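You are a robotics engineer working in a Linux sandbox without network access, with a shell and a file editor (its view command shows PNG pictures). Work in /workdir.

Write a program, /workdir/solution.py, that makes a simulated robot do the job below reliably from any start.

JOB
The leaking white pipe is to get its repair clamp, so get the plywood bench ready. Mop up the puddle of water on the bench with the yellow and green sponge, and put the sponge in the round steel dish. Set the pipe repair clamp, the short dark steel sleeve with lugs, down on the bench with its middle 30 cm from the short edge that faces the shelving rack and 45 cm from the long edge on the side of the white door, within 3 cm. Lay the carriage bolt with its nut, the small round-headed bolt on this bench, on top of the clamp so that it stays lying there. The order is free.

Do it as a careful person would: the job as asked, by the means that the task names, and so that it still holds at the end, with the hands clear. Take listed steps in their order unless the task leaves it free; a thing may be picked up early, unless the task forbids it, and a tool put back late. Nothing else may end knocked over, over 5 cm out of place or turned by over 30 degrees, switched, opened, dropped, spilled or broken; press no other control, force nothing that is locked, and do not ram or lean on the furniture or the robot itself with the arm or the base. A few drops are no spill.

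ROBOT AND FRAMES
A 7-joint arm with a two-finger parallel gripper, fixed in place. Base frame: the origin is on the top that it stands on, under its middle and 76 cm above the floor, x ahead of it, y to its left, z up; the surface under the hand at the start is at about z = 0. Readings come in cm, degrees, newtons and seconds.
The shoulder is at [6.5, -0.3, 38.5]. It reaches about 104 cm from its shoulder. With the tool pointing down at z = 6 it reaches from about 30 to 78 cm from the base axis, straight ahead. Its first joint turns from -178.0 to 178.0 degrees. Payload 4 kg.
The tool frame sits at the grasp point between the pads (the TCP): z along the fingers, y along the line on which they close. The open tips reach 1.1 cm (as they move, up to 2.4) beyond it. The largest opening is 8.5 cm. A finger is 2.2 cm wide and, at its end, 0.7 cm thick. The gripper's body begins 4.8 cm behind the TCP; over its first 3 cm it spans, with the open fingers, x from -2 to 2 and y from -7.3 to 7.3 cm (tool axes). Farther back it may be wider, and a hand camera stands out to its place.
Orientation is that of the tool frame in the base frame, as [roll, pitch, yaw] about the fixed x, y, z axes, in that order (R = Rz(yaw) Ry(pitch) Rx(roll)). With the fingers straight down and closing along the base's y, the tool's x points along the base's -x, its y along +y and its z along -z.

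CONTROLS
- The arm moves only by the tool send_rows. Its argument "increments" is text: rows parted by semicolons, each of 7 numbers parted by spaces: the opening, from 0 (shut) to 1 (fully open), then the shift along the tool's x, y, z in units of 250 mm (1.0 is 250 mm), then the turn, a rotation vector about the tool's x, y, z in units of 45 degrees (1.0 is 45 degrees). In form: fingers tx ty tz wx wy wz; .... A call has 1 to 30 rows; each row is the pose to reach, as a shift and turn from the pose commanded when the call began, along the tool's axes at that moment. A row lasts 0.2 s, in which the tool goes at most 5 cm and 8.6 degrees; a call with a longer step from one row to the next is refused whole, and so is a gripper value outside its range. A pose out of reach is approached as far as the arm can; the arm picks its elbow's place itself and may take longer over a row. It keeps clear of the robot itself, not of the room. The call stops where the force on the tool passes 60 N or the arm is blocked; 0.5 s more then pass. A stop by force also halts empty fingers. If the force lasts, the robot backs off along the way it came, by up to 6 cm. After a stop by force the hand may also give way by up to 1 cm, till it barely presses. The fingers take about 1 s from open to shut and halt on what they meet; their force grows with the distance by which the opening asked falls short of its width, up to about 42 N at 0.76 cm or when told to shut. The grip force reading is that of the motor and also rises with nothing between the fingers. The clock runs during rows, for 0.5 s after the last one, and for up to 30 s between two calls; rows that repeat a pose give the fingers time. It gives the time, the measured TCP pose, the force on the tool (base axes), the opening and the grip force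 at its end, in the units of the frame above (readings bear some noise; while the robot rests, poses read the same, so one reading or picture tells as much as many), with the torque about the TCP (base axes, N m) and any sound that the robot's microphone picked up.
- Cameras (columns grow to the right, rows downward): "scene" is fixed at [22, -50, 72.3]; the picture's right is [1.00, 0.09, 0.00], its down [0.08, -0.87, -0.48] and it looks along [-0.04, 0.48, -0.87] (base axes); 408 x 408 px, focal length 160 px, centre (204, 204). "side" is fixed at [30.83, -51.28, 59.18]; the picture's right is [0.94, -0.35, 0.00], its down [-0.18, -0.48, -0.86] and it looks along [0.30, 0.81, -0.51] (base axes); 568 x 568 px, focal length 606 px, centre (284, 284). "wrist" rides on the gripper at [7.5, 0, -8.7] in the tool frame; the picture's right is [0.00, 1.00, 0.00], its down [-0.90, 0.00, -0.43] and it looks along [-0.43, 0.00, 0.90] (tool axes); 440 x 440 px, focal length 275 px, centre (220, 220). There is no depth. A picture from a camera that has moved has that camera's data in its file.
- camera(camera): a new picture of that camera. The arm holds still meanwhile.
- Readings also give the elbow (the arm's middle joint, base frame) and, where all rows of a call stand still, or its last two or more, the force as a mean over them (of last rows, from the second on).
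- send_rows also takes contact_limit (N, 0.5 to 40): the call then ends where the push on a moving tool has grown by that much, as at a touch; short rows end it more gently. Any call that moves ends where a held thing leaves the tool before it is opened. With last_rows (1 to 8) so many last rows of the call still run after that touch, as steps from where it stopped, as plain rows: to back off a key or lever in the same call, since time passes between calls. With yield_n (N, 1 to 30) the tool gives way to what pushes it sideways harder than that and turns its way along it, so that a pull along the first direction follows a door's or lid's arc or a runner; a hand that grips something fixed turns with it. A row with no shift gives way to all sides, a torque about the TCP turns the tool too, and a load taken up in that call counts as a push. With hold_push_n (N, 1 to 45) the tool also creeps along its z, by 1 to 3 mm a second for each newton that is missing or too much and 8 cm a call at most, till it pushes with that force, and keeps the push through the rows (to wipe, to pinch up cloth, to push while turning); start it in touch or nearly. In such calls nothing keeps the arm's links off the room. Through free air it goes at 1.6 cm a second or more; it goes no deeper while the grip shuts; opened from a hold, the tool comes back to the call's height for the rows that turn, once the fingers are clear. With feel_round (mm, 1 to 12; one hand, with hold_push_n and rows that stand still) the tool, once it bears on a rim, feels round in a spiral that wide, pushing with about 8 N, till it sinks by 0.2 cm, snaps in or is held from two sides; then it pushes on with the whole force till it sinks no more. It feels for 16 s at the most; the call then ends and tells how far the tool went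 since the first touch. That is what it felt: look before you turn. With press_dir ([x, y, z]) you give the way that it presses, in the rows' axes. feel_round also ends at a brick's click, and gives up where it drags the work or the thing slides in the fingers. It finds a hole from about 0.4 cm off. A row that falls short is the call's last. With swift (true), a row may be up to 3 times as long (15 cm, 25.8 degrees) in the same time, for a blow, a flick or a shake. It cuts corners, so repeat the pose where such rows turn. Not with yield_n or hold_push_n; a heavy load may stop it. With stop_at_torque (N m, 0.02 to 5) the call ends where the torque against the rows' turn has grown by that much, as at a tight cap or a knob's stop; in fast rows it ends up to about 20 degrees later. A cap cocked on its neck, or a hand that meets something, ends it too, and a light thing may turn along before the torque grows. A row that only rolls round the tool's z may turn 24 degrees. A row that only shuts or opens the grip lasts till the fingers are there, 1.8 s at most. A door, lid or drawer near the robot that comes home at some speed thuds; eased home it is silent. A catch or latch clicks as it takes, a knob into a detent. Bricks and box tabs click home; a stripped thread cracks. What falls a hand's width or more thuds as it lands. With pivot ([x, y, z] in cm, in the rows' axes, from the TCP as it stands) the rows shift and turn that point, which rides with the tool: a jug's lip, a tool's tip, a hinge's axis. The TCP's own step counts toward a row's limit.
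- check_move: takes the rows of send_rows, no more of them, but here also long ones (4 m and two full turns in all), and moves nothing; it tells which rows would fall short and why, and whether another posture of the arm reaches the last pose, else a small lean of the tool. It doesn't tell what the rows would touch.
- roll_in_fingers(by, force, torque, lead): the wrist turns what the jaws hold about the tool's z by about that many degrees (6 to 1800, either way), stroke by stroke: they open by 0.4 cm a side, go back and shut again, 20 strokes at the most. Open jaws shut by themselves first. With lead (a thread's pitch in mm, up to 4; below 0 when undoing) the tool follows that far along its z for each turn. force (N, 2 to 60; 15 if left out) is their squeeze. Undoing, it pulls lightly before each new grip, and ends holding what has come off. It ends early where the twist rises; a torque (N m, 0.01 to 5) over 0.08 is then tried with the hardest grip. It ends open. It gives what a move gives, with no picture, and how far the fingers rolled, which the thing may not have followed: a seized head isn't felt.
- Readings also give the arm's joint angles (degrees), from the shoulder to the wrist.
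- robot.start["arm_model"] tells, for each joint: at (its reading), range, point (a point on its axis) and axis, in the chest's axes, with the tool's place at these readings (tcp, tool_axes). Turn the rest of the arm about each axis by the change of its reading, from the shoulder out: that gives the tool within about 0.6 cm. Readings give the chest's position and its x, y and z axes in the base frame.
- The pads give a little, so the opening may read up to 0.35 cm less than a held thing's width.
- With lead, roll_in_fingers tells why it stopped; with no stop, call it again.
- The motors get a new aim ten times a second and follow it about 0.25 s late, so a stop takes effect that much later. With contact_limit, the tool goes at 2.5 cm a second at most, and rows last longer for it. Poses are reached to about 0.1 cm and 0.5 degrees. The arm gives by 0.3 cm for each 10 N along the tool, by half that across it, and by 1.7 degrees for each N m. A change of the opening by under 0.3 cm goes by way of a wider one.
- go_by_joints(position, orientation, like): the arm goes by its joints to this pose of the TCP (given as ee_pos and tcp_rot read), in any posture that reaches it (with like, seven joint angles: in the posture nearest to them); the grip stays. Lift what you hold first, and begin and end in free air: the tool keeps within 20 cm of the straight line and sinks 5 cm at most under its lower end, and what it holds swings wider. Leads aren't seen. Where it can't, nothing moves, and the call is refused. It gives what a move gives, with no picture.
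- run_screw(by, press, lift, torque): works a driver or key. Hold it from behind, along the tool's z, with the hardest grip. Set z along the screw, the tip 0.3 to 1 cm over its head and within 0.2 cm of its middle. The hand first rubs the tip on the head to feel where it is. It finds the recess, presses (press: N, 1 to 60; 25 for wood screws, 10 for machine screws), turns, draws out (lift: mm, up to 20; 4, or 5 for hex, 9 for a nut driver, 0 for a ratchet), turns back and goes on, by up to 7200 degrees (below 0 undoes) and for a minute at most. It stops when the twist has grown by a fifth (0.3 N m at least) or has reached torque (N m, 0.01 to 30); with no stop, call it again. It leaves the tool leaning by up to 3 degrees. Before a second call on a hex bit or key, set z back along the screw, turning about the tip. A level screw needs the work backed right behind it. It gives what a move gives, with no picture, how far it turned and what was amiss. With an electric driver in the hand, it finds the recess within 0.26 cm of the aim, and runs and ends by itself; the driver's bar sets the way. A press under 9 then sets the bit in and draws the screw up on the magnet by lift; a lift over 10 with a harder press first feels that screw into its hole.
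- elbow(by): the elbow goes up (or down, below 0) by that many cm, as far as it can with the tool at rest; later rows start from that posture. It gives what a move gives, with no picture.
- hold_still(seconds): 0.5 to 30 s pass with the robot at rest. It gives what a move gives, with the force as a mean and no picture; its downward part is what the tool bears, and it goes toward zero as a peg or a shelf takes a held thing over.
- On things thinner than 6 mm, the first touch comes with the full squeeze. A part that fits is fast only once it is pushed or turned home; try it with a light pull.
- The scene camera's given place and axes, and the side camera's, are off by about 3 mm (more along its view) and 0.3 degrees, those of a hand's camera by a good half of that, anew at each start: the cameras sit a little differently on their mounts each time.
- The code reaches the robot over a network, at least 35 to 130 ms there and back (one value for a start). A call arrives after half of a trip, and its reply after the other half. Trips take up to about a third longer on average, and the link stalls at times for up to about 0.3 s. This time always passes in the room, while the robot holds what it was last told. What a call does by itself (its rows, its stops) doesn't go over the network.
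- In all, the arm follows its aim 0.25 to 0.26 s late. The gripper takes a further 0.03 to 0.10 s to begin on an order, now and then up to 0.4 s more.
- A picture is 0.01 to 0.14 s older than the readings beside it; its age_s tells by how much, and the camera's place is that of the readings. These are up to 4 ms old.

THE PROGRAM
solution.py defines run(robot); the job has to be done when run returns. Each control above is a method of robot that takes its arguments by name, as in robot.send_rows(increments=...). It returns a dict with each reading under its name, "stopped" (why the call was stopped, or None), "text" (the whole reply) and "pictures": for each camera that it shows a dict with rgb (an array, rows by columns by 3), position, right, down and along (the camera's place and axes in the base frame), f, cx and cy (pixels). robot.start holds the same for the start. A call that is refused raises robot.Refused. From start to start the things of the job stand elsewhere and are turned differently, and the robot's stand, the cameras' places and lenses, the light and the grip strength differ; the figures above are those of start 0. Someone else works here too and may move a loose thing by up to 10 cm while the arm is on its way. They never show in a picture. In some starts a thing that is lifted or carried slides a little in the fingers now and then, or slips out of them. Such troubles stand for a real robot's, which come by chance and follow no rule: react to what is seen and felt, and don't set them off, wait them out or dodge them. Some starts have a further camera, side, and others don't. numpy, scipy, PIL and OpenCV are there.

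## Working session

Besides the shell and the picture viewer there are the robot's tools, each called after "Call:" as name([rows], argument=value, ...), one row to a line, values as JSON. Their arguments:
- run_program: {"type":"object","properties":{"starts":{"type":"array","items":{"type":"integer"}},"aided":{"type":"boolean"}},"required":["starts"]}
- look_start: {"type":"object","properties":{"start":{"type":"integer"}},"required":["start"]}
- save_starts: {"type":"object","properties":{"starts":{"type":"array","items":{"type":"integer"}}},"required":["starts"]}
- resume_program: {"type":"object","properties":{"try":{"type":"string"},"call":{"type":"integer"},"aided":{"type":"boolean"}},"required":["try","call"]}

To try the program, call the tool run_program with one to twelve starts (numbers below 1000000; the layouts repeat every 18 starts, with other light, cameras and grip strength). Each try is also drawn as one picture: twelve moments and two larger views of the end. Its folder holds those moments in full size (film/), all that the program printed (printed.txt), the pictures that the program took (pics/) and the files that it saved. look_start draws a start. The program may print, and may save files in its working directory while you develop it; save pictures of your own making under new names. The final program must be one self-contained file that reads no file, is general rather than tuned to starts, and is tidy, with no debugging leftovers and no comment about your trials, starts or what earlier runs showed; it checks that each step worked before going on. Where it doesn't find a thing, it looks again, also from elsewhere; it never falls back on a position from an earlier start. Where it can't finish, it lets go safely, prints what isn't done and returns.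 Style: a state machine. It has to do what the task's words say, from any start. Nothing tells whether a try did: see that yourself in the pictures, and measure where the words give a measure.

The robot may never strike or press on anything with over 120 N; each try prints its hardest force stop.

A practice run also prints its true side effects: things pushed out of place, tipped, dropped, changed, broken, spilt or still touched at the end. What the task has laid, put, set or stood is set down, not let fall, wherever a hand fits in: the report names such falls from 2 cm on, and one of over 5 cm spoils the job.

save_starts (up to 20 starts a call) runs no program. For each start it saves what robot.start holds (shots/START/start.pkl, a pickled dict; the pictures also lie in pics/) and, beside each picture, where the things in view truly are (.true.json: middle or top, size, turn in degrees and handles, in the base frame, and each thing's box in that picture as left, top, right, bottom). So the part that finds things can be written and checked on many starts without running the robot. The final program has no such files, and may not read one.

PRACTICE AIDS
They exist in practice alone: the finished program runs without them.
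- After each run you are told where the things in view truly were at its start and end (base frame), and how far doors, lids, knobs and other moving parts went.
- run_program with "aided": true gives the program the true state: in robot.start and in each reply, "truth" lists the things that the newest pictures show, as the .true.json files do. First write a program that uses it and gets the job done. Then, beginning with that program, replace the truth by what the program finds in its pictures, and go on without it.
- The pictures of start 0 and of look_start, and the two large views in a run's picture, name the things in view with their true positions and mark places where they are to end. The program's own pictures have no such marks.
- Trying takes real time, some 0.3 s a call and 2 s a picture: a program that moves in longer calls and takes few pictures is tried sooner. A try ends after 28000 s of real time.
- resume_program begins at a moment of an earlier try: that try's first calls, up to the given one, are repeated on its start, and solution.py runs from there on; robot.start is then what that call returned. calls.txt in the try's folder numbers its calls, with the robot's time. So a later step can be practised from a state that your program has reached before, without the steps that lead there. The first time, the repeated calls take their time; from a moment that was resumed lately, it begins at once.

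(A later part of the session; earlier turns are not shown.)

View /workdir/v/scene0.png

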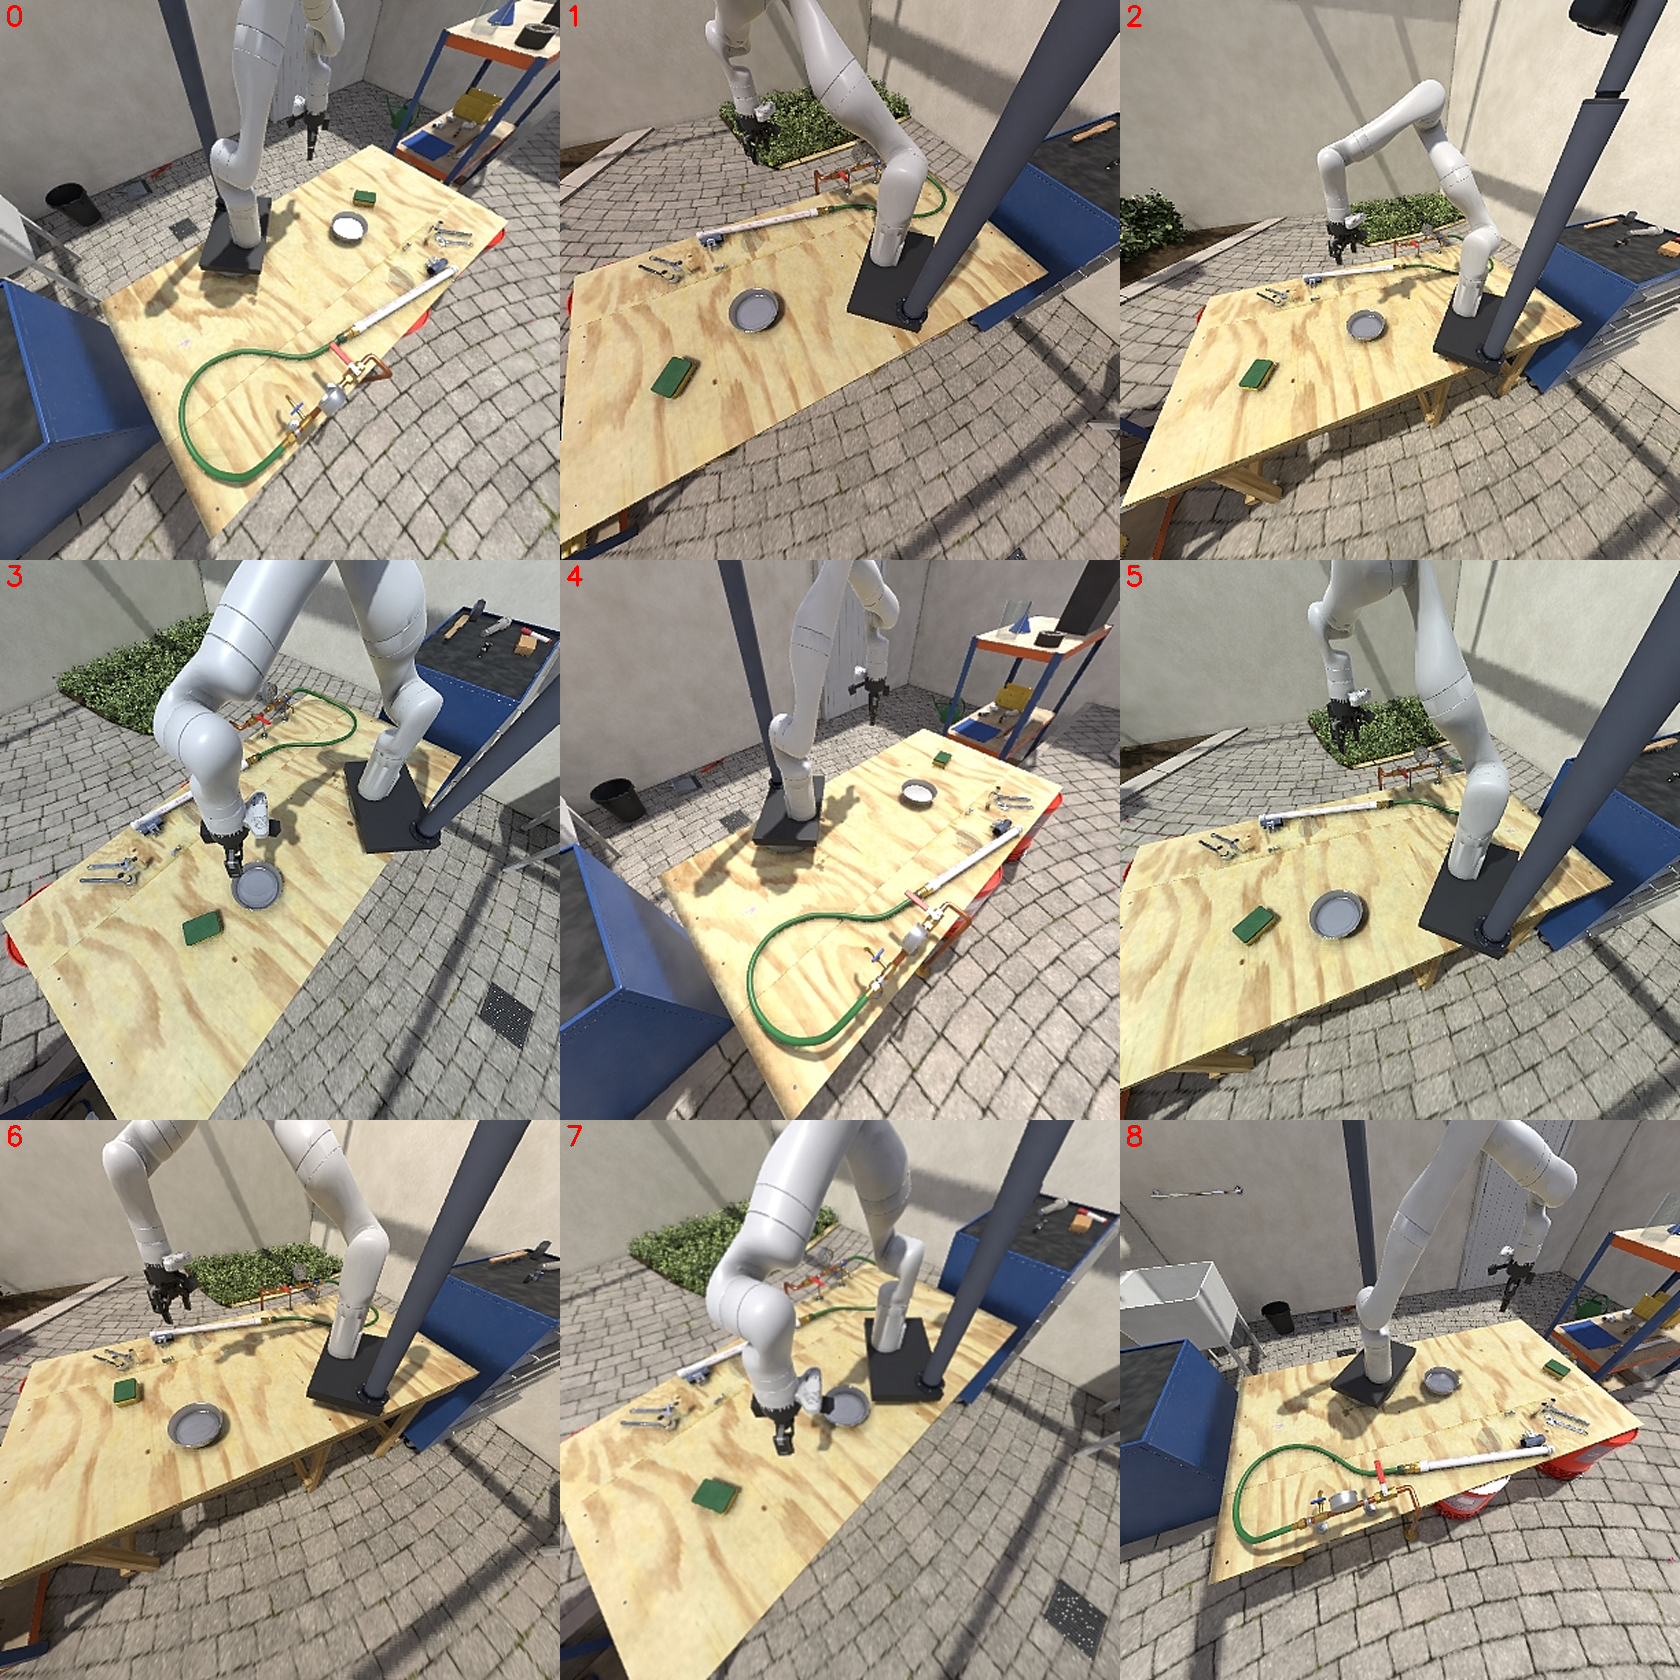

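View /workdir/v/scene1.png

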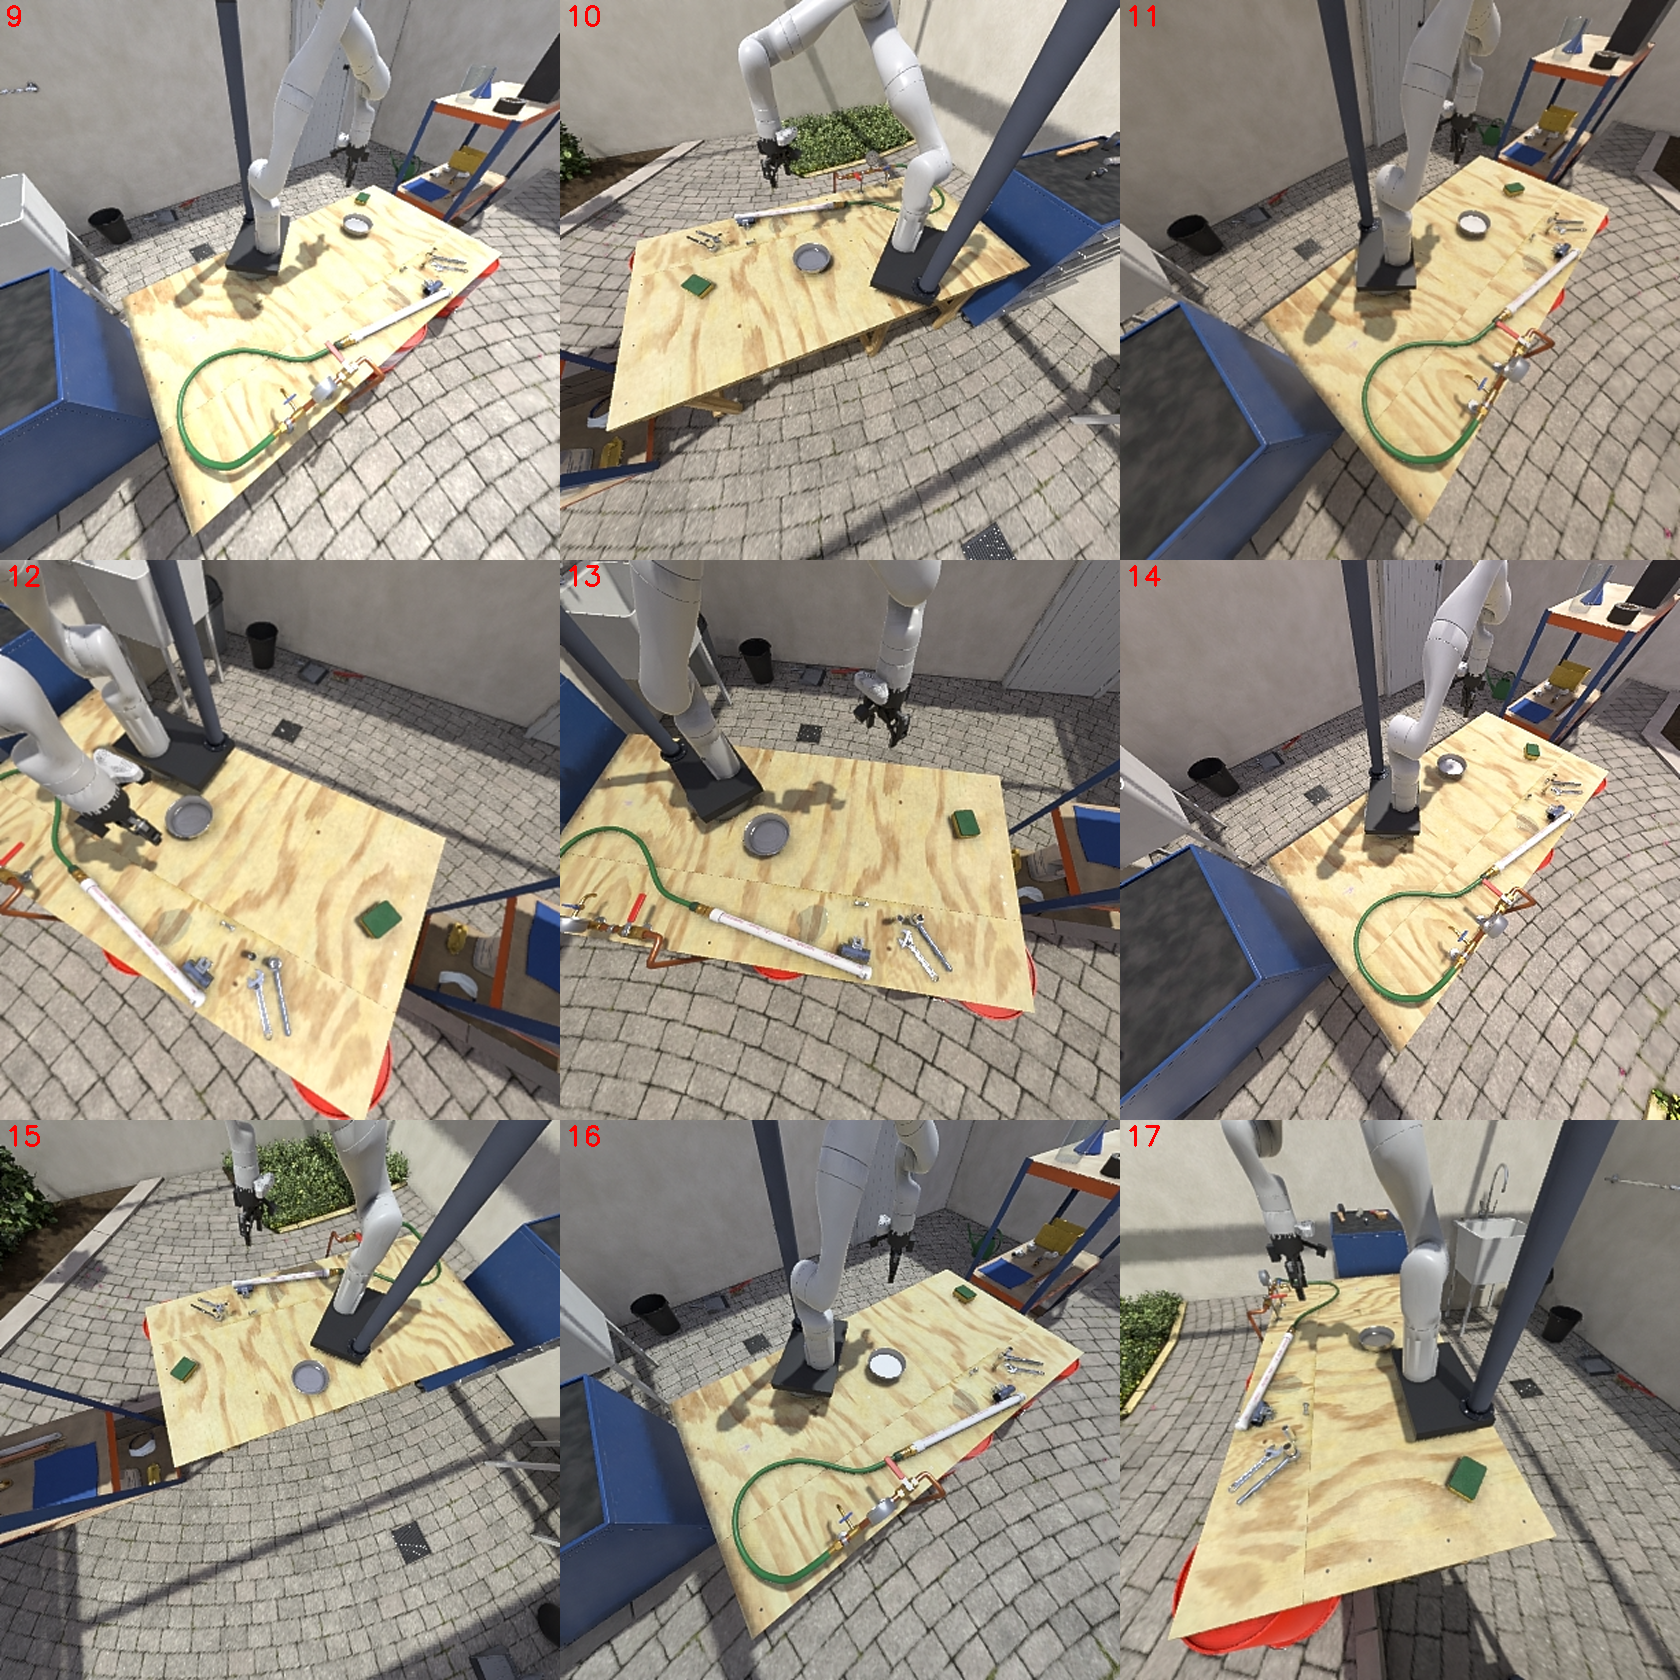

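View /workdir/v/side0.png

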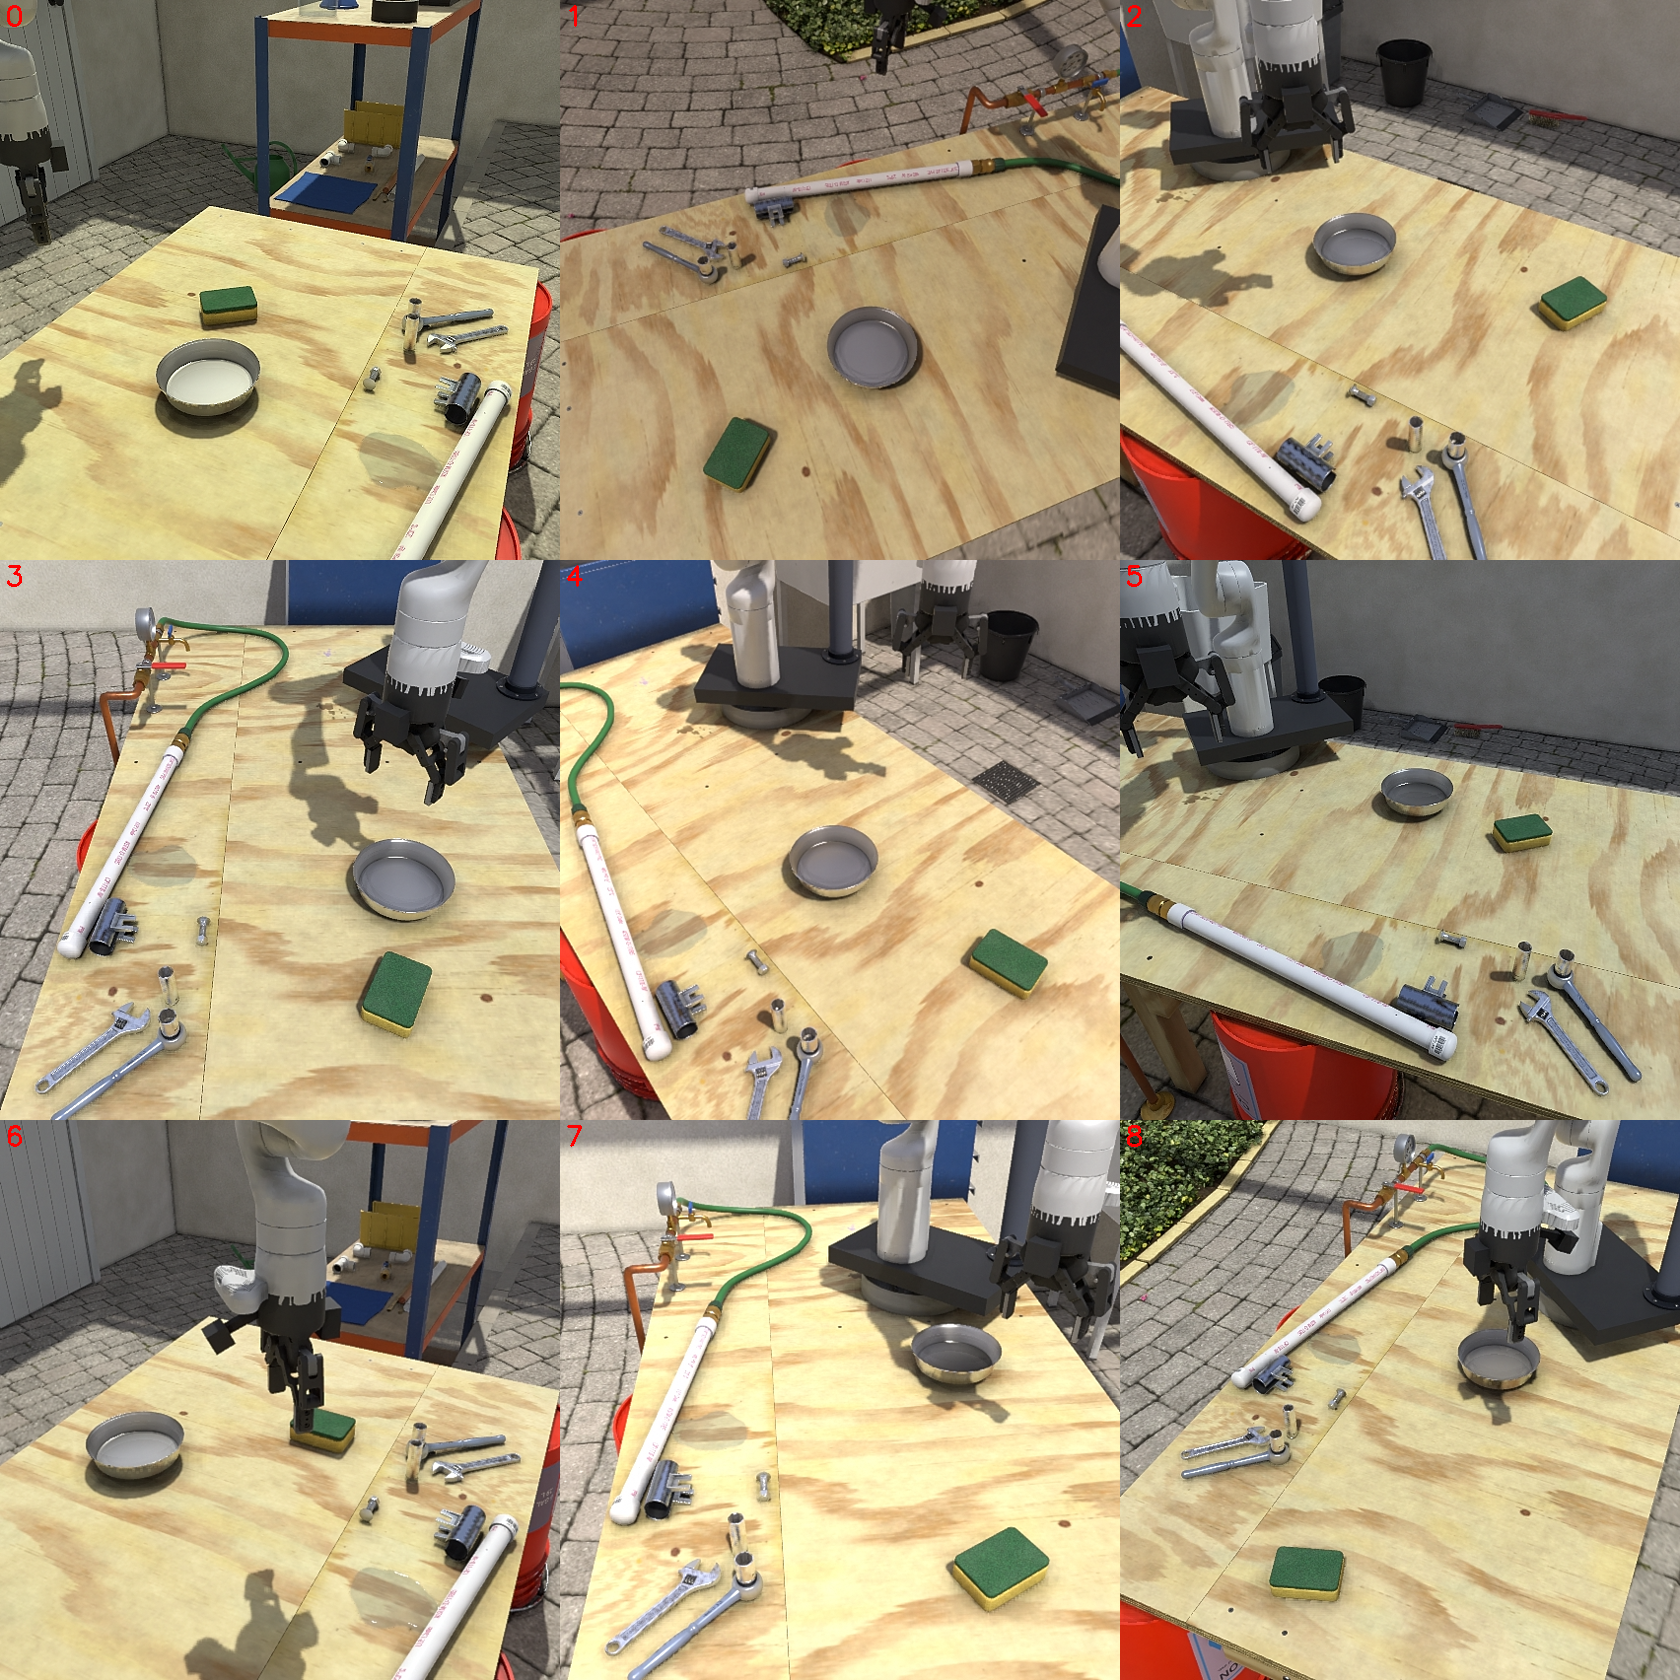

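```bash
cd /workdir; cat > bf.py <<'E'
import pickle,json,numpy as np,cv2
def truth(i):
    d={}
    for c in ['scene','side','wrist']:
        try:
            for x in json.load(open(f'shots/{i}/pics/000_{c}.true.json'))['things']: d[x['name']]=x
        except FileNotFoundError: pass
    return d
def frame(i):
    b=truth(i)['plywood bench top']; a=np.radians(b['yaw'])
    u=-np.array([np.cos(a),np.sin(a)]); v=np.array([-u[1],u[0]])
    return np.array(b['top'][:2]),u,v
if __name__=='__main__':
  for i in range(18):
    t=truth(i); o,u,v=frame(i)
    f=lambda p:np.round([(np.array(p[:2])-o)@u,(np.array(p[:2])-o)@v],1)
    c=np.array(t['sponge']['corners']); e=c[2]-c[1]
    print(i,'base',f([0,0]),'sponge',f(t['sponge']['centre']),round(np.hypot(*t['sponge']['centre'][:2])),'yaw',round(np.degrees(np.arctan2(e[:2]@v,e[:2]@u))%180),np.linalg.norm(e).round(1),np.linalg.norm(c[1]-c[0]).round(1),'dish',f(t['steel parts dish']['centre']),round(np.hypot(*t['steel parts dish']['centre'][:2])),'clamp',f(t['pipe repair clamp']['centre']),round(np.hypot(*t['pipe repair clamp']['centre'][:2])),'bolt',f(t['carriage bolt']['centre']))
  o,u,v=frame(0); print(f([73.5,28.3]), (np.array([73.5,28.3])-o)@u,(np.array([73.5,28.3])-o)@v)
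  t=truth(6);o,u,v=frame(6)
  for k,x in t.items():
      if 'centre' in x: print(k,f(x['centre']),x.get('size'))
E
python3 bf.py
python3 - <<'E'
import pickle,cv2,numpy as np,json
ims=[]
for i in [0,2,3,4,5,6,7,8,12]:
    s=pickle.load(open(f'/workdir/shots/{i}/start.pkl','rb'))
    t={x['name']:x for x in json.load(open(f'/workdir/shots/{i}/pics/000_side.true.json'))['things']}
    b=t['pipe repair clamp']['box']; cx,cy=(b[0]+b[2])//2,(b[1]+b[3])//2
    im=cv2.getRectSubPix(s['pictures']['side']['rgb'][...,::-1].copy(),(90,90),(cx,cy))
    ims.append(cv2.resize(im,(450,450),interpolation=cv2.INTER_CUBIC))
cv2.imwrite('/workdir/v/c.png',np.vstack([np.hstack(ims[k*3:k*3+3]) for k in range(3)]))
E
```

```text
0 base [-26.  10.] sponge [36.3 -3.3] 64 yaw 127 9.0 6.0 dish [ 16.9 -10.7] 48 clamp [ 28.6 -44.2] 77 bolt [ 28.6 -31.9]
1 base [-26.   0.] sponge [47.9  0.3] 74 yaw 135 6.0 8.9 dish [22.3 -8.6] 49 clamp [ 28.6 -44.2] 70 bolt [ 28.6 -32. ]
2 base [-31.  10.] sponge [49.4  0.6] 81 yaw 153 6.0 9.1 dish [10.5 -6. ] 45 clamp [ 28.6 -44.2] 81 bolt [ 28.6 -32. ]
3 base [-31.  10.] sponge [39.1 -6. ] 72 yaw 153 9.0 6.0 dish [20.6 -2.6] 53 clamp [ 28.6 -44.2] 81 bolt [ 28.6 -32. ]
4 base [-31.  10.] sponge [52.7 -3.6] 85 yaw 102 6.1 9.0 dish [ 21.3 -11.5] 57 clamp [ 28.6 -44.2] 81 bolt [ 28.6 -32. ]
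5 base [-31.  10.] sponge [35.  -2.6] 67 yaw 124 6.0 8.9 dish [12.4  3.2] 44 clamp [ 28.6 -44.2] 81 bolt [ 28.6 -32. ]
6 base [-31.   5.] sponge [ 43.  -18.7] 78 yaw 178 6.0 8.9 dish [24.5  5. ] 56 clamp [ 28.6 -44.2] 77 bolt [ 28.6 -32. ]
7 base [-26.   0.] sponge [46.  -4.9] 72 yaw 116 9.1 6.2 dish [2.7 0.8] 29 clamp [ 28.6 -44.2] 70 bolt [ 28.6 -32. ]
8 base [-20.9   0. ] sponge [ 63.4 -18.2] 86 yaw 109 9.0 5.9 dish [ 8.8 -9. ] 31 clamp [ 28.7 -44.3] 67 bolt [ 28.7 -32. ]
9 base [-21.  10.] sponge [55.2 15.3] 76 yaw 112 6.0 9.0 dish [33.2 -0.2] 55 clamp [ 28.7 -44.3] 74 bolt [ 28.6 -32. ]
10 base [-31.   5.] sponge [ 50.8 -15.2] 84 yaw 130 8.9 5.9 dish [  7.  -11.2] 41 clamp [ 28.6 -44.2] 77 bolt [ 28.6 -32. ]
11 base [-31.   5.] sponge [54.7 -9.3] 87 yaw 150 9.0 5.9 dish [16.1 -7.8] 49 clamp [ 28.6 -44.2] 77 bolt [ 28.6 -32. ]
12 base [-21.  10.] sponge [ 65.1 -11. ] 89 yaw 152 6.1 9.1 dish [ 0.8 -9.8] 29 clamp [ 28.7 -44.2] 74 bolt [ 28.6 -32. ]
13 base [-26.  -0.] sponge [60.9 -0.6] 87 yaw 104 9.0 6.0 dish [ -4.3 -14.8] 26 clamp [ 28.6 -44.2] 70 bolt [ 28.6 -32. ]
14 base [-26.    4.9] sponge [ 58.5 -17.2] 87 yaw 122 5.9 9.0 dish [16.5  5.4] 43 clamp [ 28.7 -44.3] 74 bolt [ 28.6 -32. ]
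15 base [-11. -10.] sponge [ 64.3 -13. ] 75 yaw 128 5.9 9.0 dish [16.9  8.4] 33 clamp [ 28.8 -44.2] 52 bolt [ 28.7 -32. ]
16 base [-26.    4.9] sponge [63.6  1.8] 90 yaw 175 6.0 9.0 dish [  1.  -10.3] 31 clamp [ 28.7 -44.3] 74 bolt [ 28.6 -32. ]
17 base [29. 10.] sponge [60.6  8.8] 32 yaw 135 9.1 5.9 dish [-2.3 -4.7] 35 clamp [ 28.7 -44.2] 54 bolt [ 28.6 -32. ]
[ 46.  -21.9] 45.961940777125584 -21.92031021678298
sponge [ 43.  -18.7] None
steel parts dish [24.5  5. ] [15.0, 14.6, 4.2]
pipe repair clamp [ 28.6 -44.2] [7.6, 5.5, 1.5]
carriage bolt [ 28.6 -32. ] [2.0, 2.0, 4.3]
3/8 inch hex nut [ 30.3 -32. ] [1.4, 1.7, 0.8]
pipe repair clamp sprung half [ 28.6 -44.7] None
deep 9/16 inch socket [ 39.1 -35. ] [1.9, 1.9, 6.4]
capped plastic pipe [  7.6 -45.3] [3.4, 3.4, 52.1]
short 5/8 inch socket [ 44.7 -34.1] [2.1, 2.1, 3.0]
ratchet square drive [ 44.7 -34.1] None
wrench sliding jaw [ 40.8 -40.7] None
wrench thumb screw [ 43.  -40.9] None
ratchet wrench [ 49.2 -39.5] [17.5, 3.6, 2.3]
adjustable wrench [ 45.7 -43.7] [15.2, 4.1, 1.1]
orange bucket [  7.6 -42.6] [30.6, 29.6, 36.8]
```

View /workdir/v/c.png

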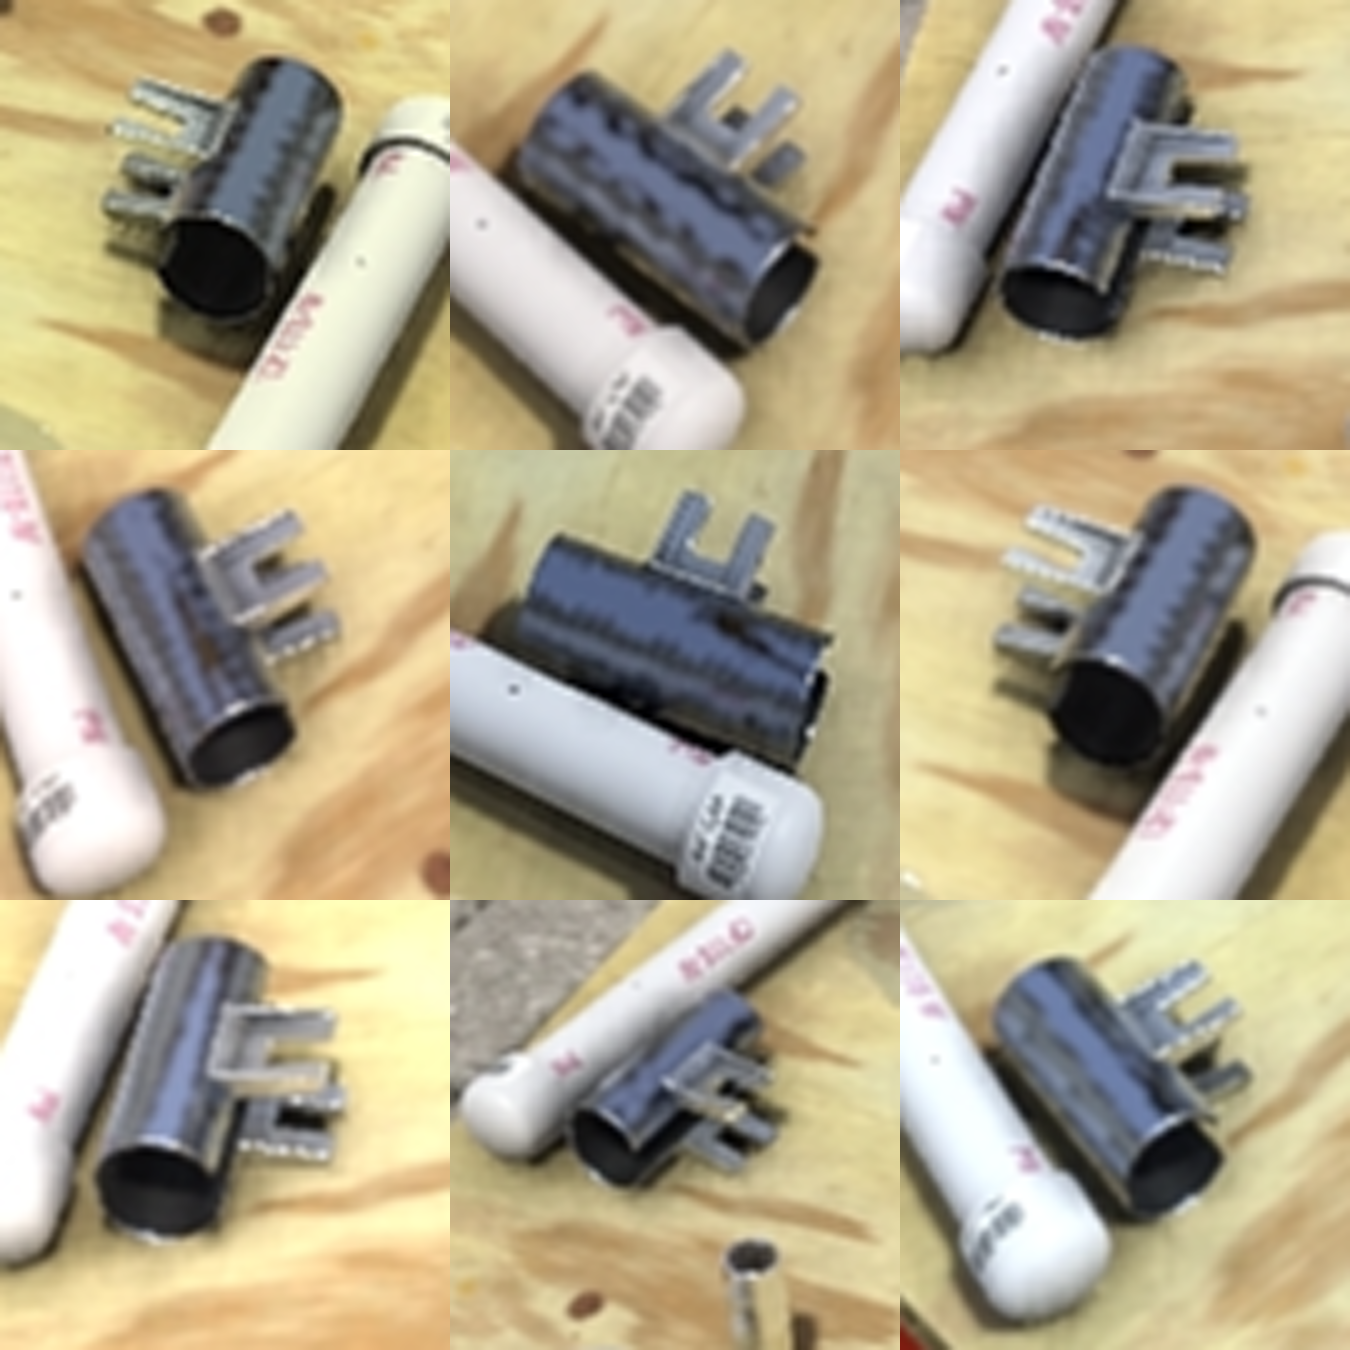

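```bash
cd /workdir; python3 - <<'E'
import pickle
for i in range(18):
    s=pickle.load(open(f'shots/{i}/start.pkl','rb')); print(i,s['joint angles'],s['ee_pos'],s['chest position'], s['pictures']['side']['f'])
E
cat > xl.py <<'E'
import numpy as np, pickle, cv2
from scipy.spatial.transform import Rotation as Rot
SH=np.array([6.0,0,38.5])
def rotof(r): return Rot.from_euler('xyz',r['tcp_rot'],degrees=True).as_matrix()
def down(yaw,tilt=0,toward=0):
    """yaw: direction of tool -x (forward), tilt: fingers lean toward azimuth 'toward'"""
    R=Rot.from_euler('z',yaw,degrees=True).as_matrix()@np.diag([-1.,1,-1])
    a=np.radians(toward); ax=np.array([np.sin(a),-np.cos(a),0])
    return Rot.from_rotvec(ax*np.radians(tilt)).as_matrix()@R
CAM=np.array([7.5,0,-8.7]); ALONG=np.array([-0.4307,0,0.9025])
class Arm:
    def __init__(s,robot):
        s.r=robot; s.last=robot.start; s.g=1.0; s.n=0; s.truth={}
        s.upd(robot.start)
    def upd(s,r):
        if 'ee_pos' in r: s.last=r; s.p=np.array(r['ee_pos']); s.R=rotof(r)
        for t in r.get('truth',[]) or []: s.truth[t['name']]=t
        return r
    def rows(s,poses,step=4.5,rstep=8.0):
        out=[];p,R=s.p,s.R
        for q,Q in poses:
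            rv=Rot.from_matrix(R.T@Q).as_rotvec()
            n=int(max(1,np.ceil(np.linalg.norm(q-p)/step),np.ceil(np.degrees(np.linalg.norm(rv))/rstep)))
            for k in range(1,n+1): out.append((p+(q-p)*k/n,R@Rot.from_rotvec(rv*k/n).as_matrix()))
            p,R=q,Q
        return out
    def send(s,rows,g=None,**kw):
        if g is not None: s.g=g
        while rows:
            part,rows=rows[:20],rows[20:]
            txt=';'.join(' '.join('%.5f'%x for x in [s.g,*(s.R.T@(q-s.p)/25),*(Rot.from_matrix(s.R.T@Q).as_rotvec()/np.radians(45))]) for q,Q in part)
            r=s.upd(s.r.send_rows(increments=txt,**kw))
            if r['stopped']: print('STOP',r['stopped']); break
        return r
    def go(s,p,R=None,g=None,step=4.0,**kw):
        R=s.R if R is None else R
        r=s.send(s.rows([(np.array(p,float),R)],step),g,**kw)
        return r
    def grip(s,g,n=1):
        return s.send([(s.p,s.R)]*n,g)
    def view(s,target,R,dist):
        c=np.array(target,float)-R@ALONG*dist
        return s.go(c-R@CAM,R)
    def pic(s,name,cam='wrist'):
        r=s.upd(s.r.camera(camera=cam)); p=r['pictures'][cam]
        p=dict(p,tcp=s.p,R=s.R,truth=r.get('truth'),width=s.last['grip_width'])
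        pickle.dump(p,open(f'{name}.pkl','wb')); return p
    def say(s,m=''):
        r=s.last; print(m,'t',r['time'],r['ee_pos'],r['tcp_rot'],'F',r['force'],'w',r['grip_width'],r['gripper_force'],'q',r['joint angles'],r.get('stopped'))
E
cat > e1.py <<'E'
def run(robot):
    a=Arm(robot)
    print(robot.start.keys()); print(robot.start.get('truth'))
    c=np.array(a.truth['pipe repair clamp']['centre']); c[2]=2
    b=np.array(a.truth['carriage bolt']['centre'])
    r=a.go([45,0,25],down(0)); print(r['text']); print(r.keys(), r['pictures'].keys())
    for k,(yaw,tilt,tw,d) in enumerate([(-45,25.5,135,22),(-45,0,0,19),(-45,35,-45,20),(45,25.5,-135,22),(45,35,45,20),(135,20,135,20)]):
        R=down(yaw,tilt,tw); a.view(c,R,d); a.say(k); a.pic(f'c{k}')
    a.go(a.p+[0,0,5]); 
    for k,(yaw,tilt,tw,d) in enumerate([(45,25.5,-135,20),(-45,0,0,18),(-45,35,-45,18)]):
        R=down(yaw,tilt,tw); a.view(b,R,d); a.say(k); a.pic(f'b{k}')
    pud=c+np.array([-12,-4,-2])
    for k,(yaw,tilt,tw,d) in enumerate([(-45,25.5,135,30),(0,0,0,30),(45,0,0,30)]):
        R=down(yaw,tilt,tw); a.view(pud,R,d); a.say(k); a.pic(f'p{k}')
E
cat xl.py e1.py > solution.py
```

```text
0 [57.8, 29.9, -5.0, 107.7, 3.7, 42.6, 115.2] [26.08, 36.97, 20.94] [0.01, -0.01, 38.48] 606.0
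1 [-5.6, 48.3, 34.5, 75.6, -28.0, 64.4, -136.9] [58.5, -22.57, 21.45] [0.0, -0.01, 38.47] 563.8
2 [-21.3, 38.8, -55.7, 93.4, 34.4, 66.5, 137.2] [50.75, 9.9, 28.44] [-0.0, -0.01, 38.47] 592.4
3 [18.6, 37.7, -20.6, 92.2, 15.6, 53.0, 135.3] [47.83, 25.8, 22.2] [-0.0, 0.01, 38.47] 589.8
4 [50.5, 25.9, -7.8, 99.2, 4.2, 55.1, 120.1] [30.49, 36.48, 27.53] [-0.0, 0.01, 38.46] 585.2
5 [6.1, 33.0, 43.0, 85.8, -23.3, 70.3, -139.8] [52.25, -16.77, 31.76] [0.01, -0.02, 38.46] 519.6
6 [-4.7, 45.4, -37.7, 85.9, 30.4, 59.2, 139.5] [55.79, 15.02, 21.54] [0.02, -0.0, 38.48] 652.4
7 [52.9, 34.0, -3.9, 97.9, 2.9, 48.2, 121.9] [32.43, 38.66, 21.51] [-0.01, -0.0, 38.49] 668.3
8 [43.1, 30.9, -5.4, 83.7, 3.1, 65.5, 131.0] [40.36, 36.37, 30.66] [-0.01, 0.01, 38.49] 780.3
9 [39.4, 25.9, -9.1, 104.0, 5.1, 50.5, 129.2] [35.3, 30.43, 25.49] [-0.01, 0.01, 38.49] 489.5
10 [-29.6, 45.0, -59.0, 89.8, 40.6, 68.8, 142.7] [54.3, 3.04, 26.69] [0.01, 0.0, 38.46] 622.5
11 [49.6, 23.6, -8.8, 101.2, 4.4, 55.4, 119.9] [29.67, 35.24, 28.37] [-0.02, -0.01, 38.48] 531.8
12 [36.7, 23.9, -10.0, 111.0, 5.6, 45.6, 130.2] [33.89, 27.29, 24.11] [-0.0, -0.0, 38.48] 613.4
13 [-30.5, 33.5, 12.2, 90.1, -7.9, 57.3, -135.0] [44.96, -30.53, 25.49] [-0.01, 0.0, 38.47] 543.0
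14 [56.7, 41.0, -4.9, 83.5, 3.8, 55.7, 117.5] [32.95, 46.14, 21.67] [0.02, 0.0, 38.48] 651.7
15 [29.4, 37.2, 53.2, 107.4, -36.6, 54.3, -139.2] [48.4, -4.1, 22.07] [0.0, 0.02, 38.48] 537.9
16 [55.7, 26.0, -5.8, 108.9, 3.6, 45.4, 116.6] [26.21, 35.2, 23.33] [-0.0, -0.01, 38.46] 737.1
17 [-31.5, 20.8, 10.5, 108.6, -4.8, 51.0, -135.6] [36.43, -24.95, 27.02] [-0.01, -0.01, 38.48] 473.2
```

Call:
run_program(starts=[15], aided=true)

```text
start 15: the program ran to its end; ended at 31 s after 26 calls; force stops 0; side effects: none; picture: runs/002_start15/film.png
truly, at the start (base frame, cm): sponge middle [55.4, 51.1, 1.6]; steel parts dish middle [6.7, 32.7, 2.1], turned 55.0 degrees; pipe repair clamp middle [52.3, 3.9, 0.5], turned -141.0 degrees; plywood bench top top [0.7, 14.8, 0.0], turned -135.0 degrees; carriage bolt middle [43.6, 12.5, 0.9], turned -135.0 degrees; pipe repair clamp sprung half middle [52.6, 3.4, 3.0], turned to 16.4 degrees (shut 0.0, open 60.0); capped plastic pipe middle [38.1, -11.7, 1.7], turned -55.0 degrees; 3/8 inch hex nut middle [44.8, 13.7, 0.7], turned -135.0 degrees; deep 9/16 inch socket middle [53.2, 17.7, 3.2], turned -123.0 degrees; wrench sliding jaw middle [58.3, 15.0, 0.6], slid to 2.05 (shut 0.0, open 2.2); wrench thumb screw middle [60.0, 16.4, 0.5], turned to 2170.6 degrees (shut 0.0, open 2276.0); short 5/8 inch socket middle [56.5, 22.3, 4.2], turned -135.0 degrees; adjustable wrench middle [63.9, 16.3, 0.5], turned 177.0 degrees; ratchet square drive middle [56.5, 22.3, 2.8], turned to -0.0 degrees (shut 0.0, open 360.0); ratchet reversing lever middle [58.8, 21.9, 0.4], turned to -25.0 degrees (shut -25.0, open 25.0); ratchet wrench middle [63.5, 21.7, 1.1], turned -5.0 degrees
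truly, at the end (base frame, cm): sponge middle [55.4, 51.1, 1.6]; steel parts dish middle [6.7, 32.7, 2.1], turned 55.0 degrees; pipe repair clamp middle [52.3, 3.9, 0.5], turned -141.0 degrees; plywood bench top top [0.7, 14.8, 0.0], turned -135.0 degrees; carriage bolt middle [43.6, 12.5, 0.9], turned -135.0 degrees; capped plastic pipe middle [38.1, -11.7, 1.7], turned -55.0 degrees; pipe repair clamp sprung half middle [52.6, 3.4, 3.0], turned to 16.4 degrees (shut 0.0, open 60.0); 3/8 inch hex nut middle [44.8, 13.7, 0.7], turned -135.0 degrees; deep 9/16 inch socket middle [53.2, 17.7, 3.2], turned -123.0 degrees; hose connector release collar middle [17.4, -26.0, 1.7], slid to -0.0 (shut 0.0, open 0.4); wrench sliding jaw middle [58.3, 15.0, 0.6], slid to 2.05 (shut 0.0, open 2.2); orange bucket middle [36.3, -10.0, -20.7], turned -173.0 degrees; hose quick connector middle [16.2, -26.8, 1.7], turned -56.0 degrees; short 5/8 inch socket middle [56.5, 22.3, 4.2], turned -135.0 degrees; adjustable wrench middle [63.9, 16.3, 0.5], turned 177.0 degrees; ratchet wrench middle [63.5, 21.7, 1.1], turned -5.0 degrees
truly, parts that move: pipe repair clamp sprung half turns from 0 (shut) to 60 (open) degrees: 16.4 at the start, 16.4 to 16.4 on the way, 16.4 at the end; wrench sliding jaw slides from 0 (shut) to 22 (open) mm: 20.5 at the start, 20.5 to 20.5 on the way, 20.5 at the end; wrench thumb screw turns from 0 (shut) to 2276 (open) degrees: 2170.6 at the start, 2170.6 to 2170.6 on the way, 2170.6 at the end; ratchet square drive turns from 0 (shut) to 360 (open) degrees: -0 at the start, -0 to -0 on the way, -0 at the end; ratchet reversing lever turns from -25 (shut) to 25 (open) degrees: -25 at the start, -25 to -25 on the way, -25 at the end; hose connector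 release collar slides from 0 (shut) to 4 (open) mm: -0 at the start, -0 to -0 on the way, -0 at the end; red supply valve lever turns from 0 (shut) to 90 (open) degrees: 0 at the start, 0 to 0 on the way, 0 at the end
.0], 'pivot': [58.4, 22.2, 0.4], 'now': -25.0, 'shut_open': [-25.0, 25.0]}, {'name': 'ratchet wrench', 'centre': [63.5, 21.7, 1.1], 'size': [17.5, 3.6, 2.3], 'yaw': -5.0, 'tilt': 0, 'foot_top_z': [0.0, 2.3]}]
time: 1.0
ee_pos: [44.93, -0.02, 25.01]
tcp_rot: [-180.0, 0.2, 180.0]
force: [0.0, -0.3, 0.8]
wrist_torque: [-0.04, 0.02, -0.01]
grip_width: 8.52
gripper_force: 0.0
joint angles: [40.3, 30.6, 57.8, 112.3, -32.0, 54.5, -146.6]
elbow: [23.58, 13.5, 74.6]
joints allow a turn about the tool's z of: [60.0, -360.0]
chest position: [0.0, 0.02, 38.48]
chest axes: [[1.0, 0.0, 0.0], [0.0, 1.0, 0.0], [0.0, 0.0, 1.0]]
dict_keys(['stopped', 'text', 'time', 'ee_pos', 'tcp_rot', 'force', 'wrist_torque', 'grip_width', 'gripper_force', 'joint angles', 'elbow', "joints allow a turn about the tool's z of", 'chest position', 'chest axes', 'truth', 'pictures']) dict_keys([])
0 t 3.3 [54.53, 1.86, 12.91] [-179.9, -25.6, 135.2] F [-0.1, 0.0, -0.4] w 8.52 0.0 q [23.8, 76.7, 74.8, 76.9, -71.0, 104.2, -175.2] None
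1 t 5.0 [51.77, 4.29, 10.5] [-179.8, 0.2, 134.7] F [-0.8, 0.8, 0.7] w 8.52 0.2 q [48.2, 77.6, 84.1, 105.6, -79.3, 80.9, -169.4] None
2 t 7.1 [48.71, 7.28, 9.36] [179.9, 26.0, 135.0] F [-0.3, 0.4, 0.0] w 8.52 0.1 q [72.9, 77.8, 78.0, 123.2, -88.3, 47.5, -175.4] None
3 t 10.4 [54.49, 5.98, 12.92] [179.9, -25.5, -135.1] F [0.0, -0.8, 0.6] w 8.52 0.2 q [42.9, 73.0, 66.5, 73.0, -42.4, 84.4, -116.6] None
4 t 13.4 [47.9, -0.5, 9.04] [-179.8, 35.2, -134.8] F [-0.3, -0.5, -0.3] w 8.52 0.1 q [8.6, 59.9, 46.5, 131.6, -105.8, 72.3, -15.0] None
5 t 16.6 [55.33, 1.01, 10.4] [-179.9, 20.2, -44.8] F [0.4, -0.8, 0.7] w 8.52 0.0 q [18.4, 65.4, 50.4, 79.9, -54.8, 80.3, -1.9] None
0 t 20.9 [45.79, 14.51, 9.78] [-179.6, -26.1, -135.1] F [-0.3, -0.4, 0.3] w 8.52 0.1 q [60.9, 79.8, 75.9, 86.0, -54.3, 87.4, -115.9] None
1 t 24.0 [43.45, 12.75, 8.48] [179.4, -0.3, 135.0] F [-0.8, 0.5, 0.3] w 8.52 0.1 q [64.6, 79.5, 84.2, 118.9, -84.0, 80.4, -171.7] None
2 t 25.1 [42.78, 13.38, 8.09] [179.5, 7.6, 135.1] F [-0.2, -0.4, -0.8] w 8.52 0.1 q [73.2, 86.4, 90.0, 122.8, -88.2, 80.5, -175.2] None
0 t 26.9 [42.19, -2.28, 19.01] [-179.8, -25.7, 135.1] F [1.1, -0.4, 0.4] w 8.52 0.1 q [27.9, 70.3, 85.2, 101.6, -59.7, 104.5, -152.7] None
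1 t 29.0 [35.15, -0.15, 18.34] [179.9, 0.3, 179.8] F [0.9, -0.1, 0.6] w 8.52 0.0 q [54.0, 60.7, 96.3, 134.6, -64.7, 74.1, -101.4] None
2 t 31.1 [36.41, -3.82, 18.39] [179.8, -0.2, -134.8] F [-0.4, -1.1, -0.6] w 8.52 0.0 q [46.1, 53.5, 87.6, 131.4, -61.8, 65.3, -56.6] None
```

```bash
cd /workdir; ls runs/002_start15 runs/002_start15/pics | head -60; cat > vv.py <<'E'
import sys,pickle,cv2,numpy as np
def tile(ims,n=3):
    ims=list(ims)
    while len(ims)%n: ims.append(np.zeros_like(ims[0]))
    return np.vstack([np.hstack(ims[k:k+n]) for k in range(0,len(ims),n)])
if __name__=='__main__':
    d,crop,size=sys.argv[1],int(sys.argv[2]),int(sys.argv[3]); ims=[]
    for n in sys.argv[4:]:
        im=pickle.load(open(f'{d}/{n}.pkl','rb'))['rgb'][...,::-1].copy()
        h=im.shape[0]//2
        im=cv2.resize(im[h-crop//2:h+crop//2,h-crop//2:h+crop//2],(size,size),interpolation=cv2.INTER_CUBIC)
        cv2.putText(im,n,(5,25),0,0.8,(0,0,255),2); ims.append(im)
    cv2.imwrite('v/t.png',tile(ims))
E
python3 vv.py runs/002_start15 180 480 c0 c1 c2 c3 c4 c5 b0 b1 b2; cp v/t.png v/t1.png; python3 vv.py runs/002_start15 440 520 p0 p1 p2
```

```text
runs/002_start15:
b0.pkl
b1.pkl
b2.pkl
c0.pkl
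c1.pkl
c2.pkl
c3.pkl
c4.pkl
c5.pkl
calls.txt
film
film.png
p0.pkl
p1.pkl
p2.pkl
pics
printed.txt
solution.py

runs/002_start15/pics:
000_scene.json
000_scene.png
000_side.json
000_side.png
000_wrist.json
000_wrist.png
003_wrist.json
003_wrist.png
006_wrist.json
006_wrist.png
008_wrist.json
008_wrist.png
011_wrist.json
011_wrist.png
013_wrist.json
013_wrist.png
016_wrist.json
016_wrist.png
019_wrist.json
019_wrist.png
022_wrist.json
022_wrist.png
024_wrist.json
024_wrist.png
026_wrist.json
026_wrist.png
028_wrist.json
028_wrist.png
031_wrist.json
031_wrist.png
```

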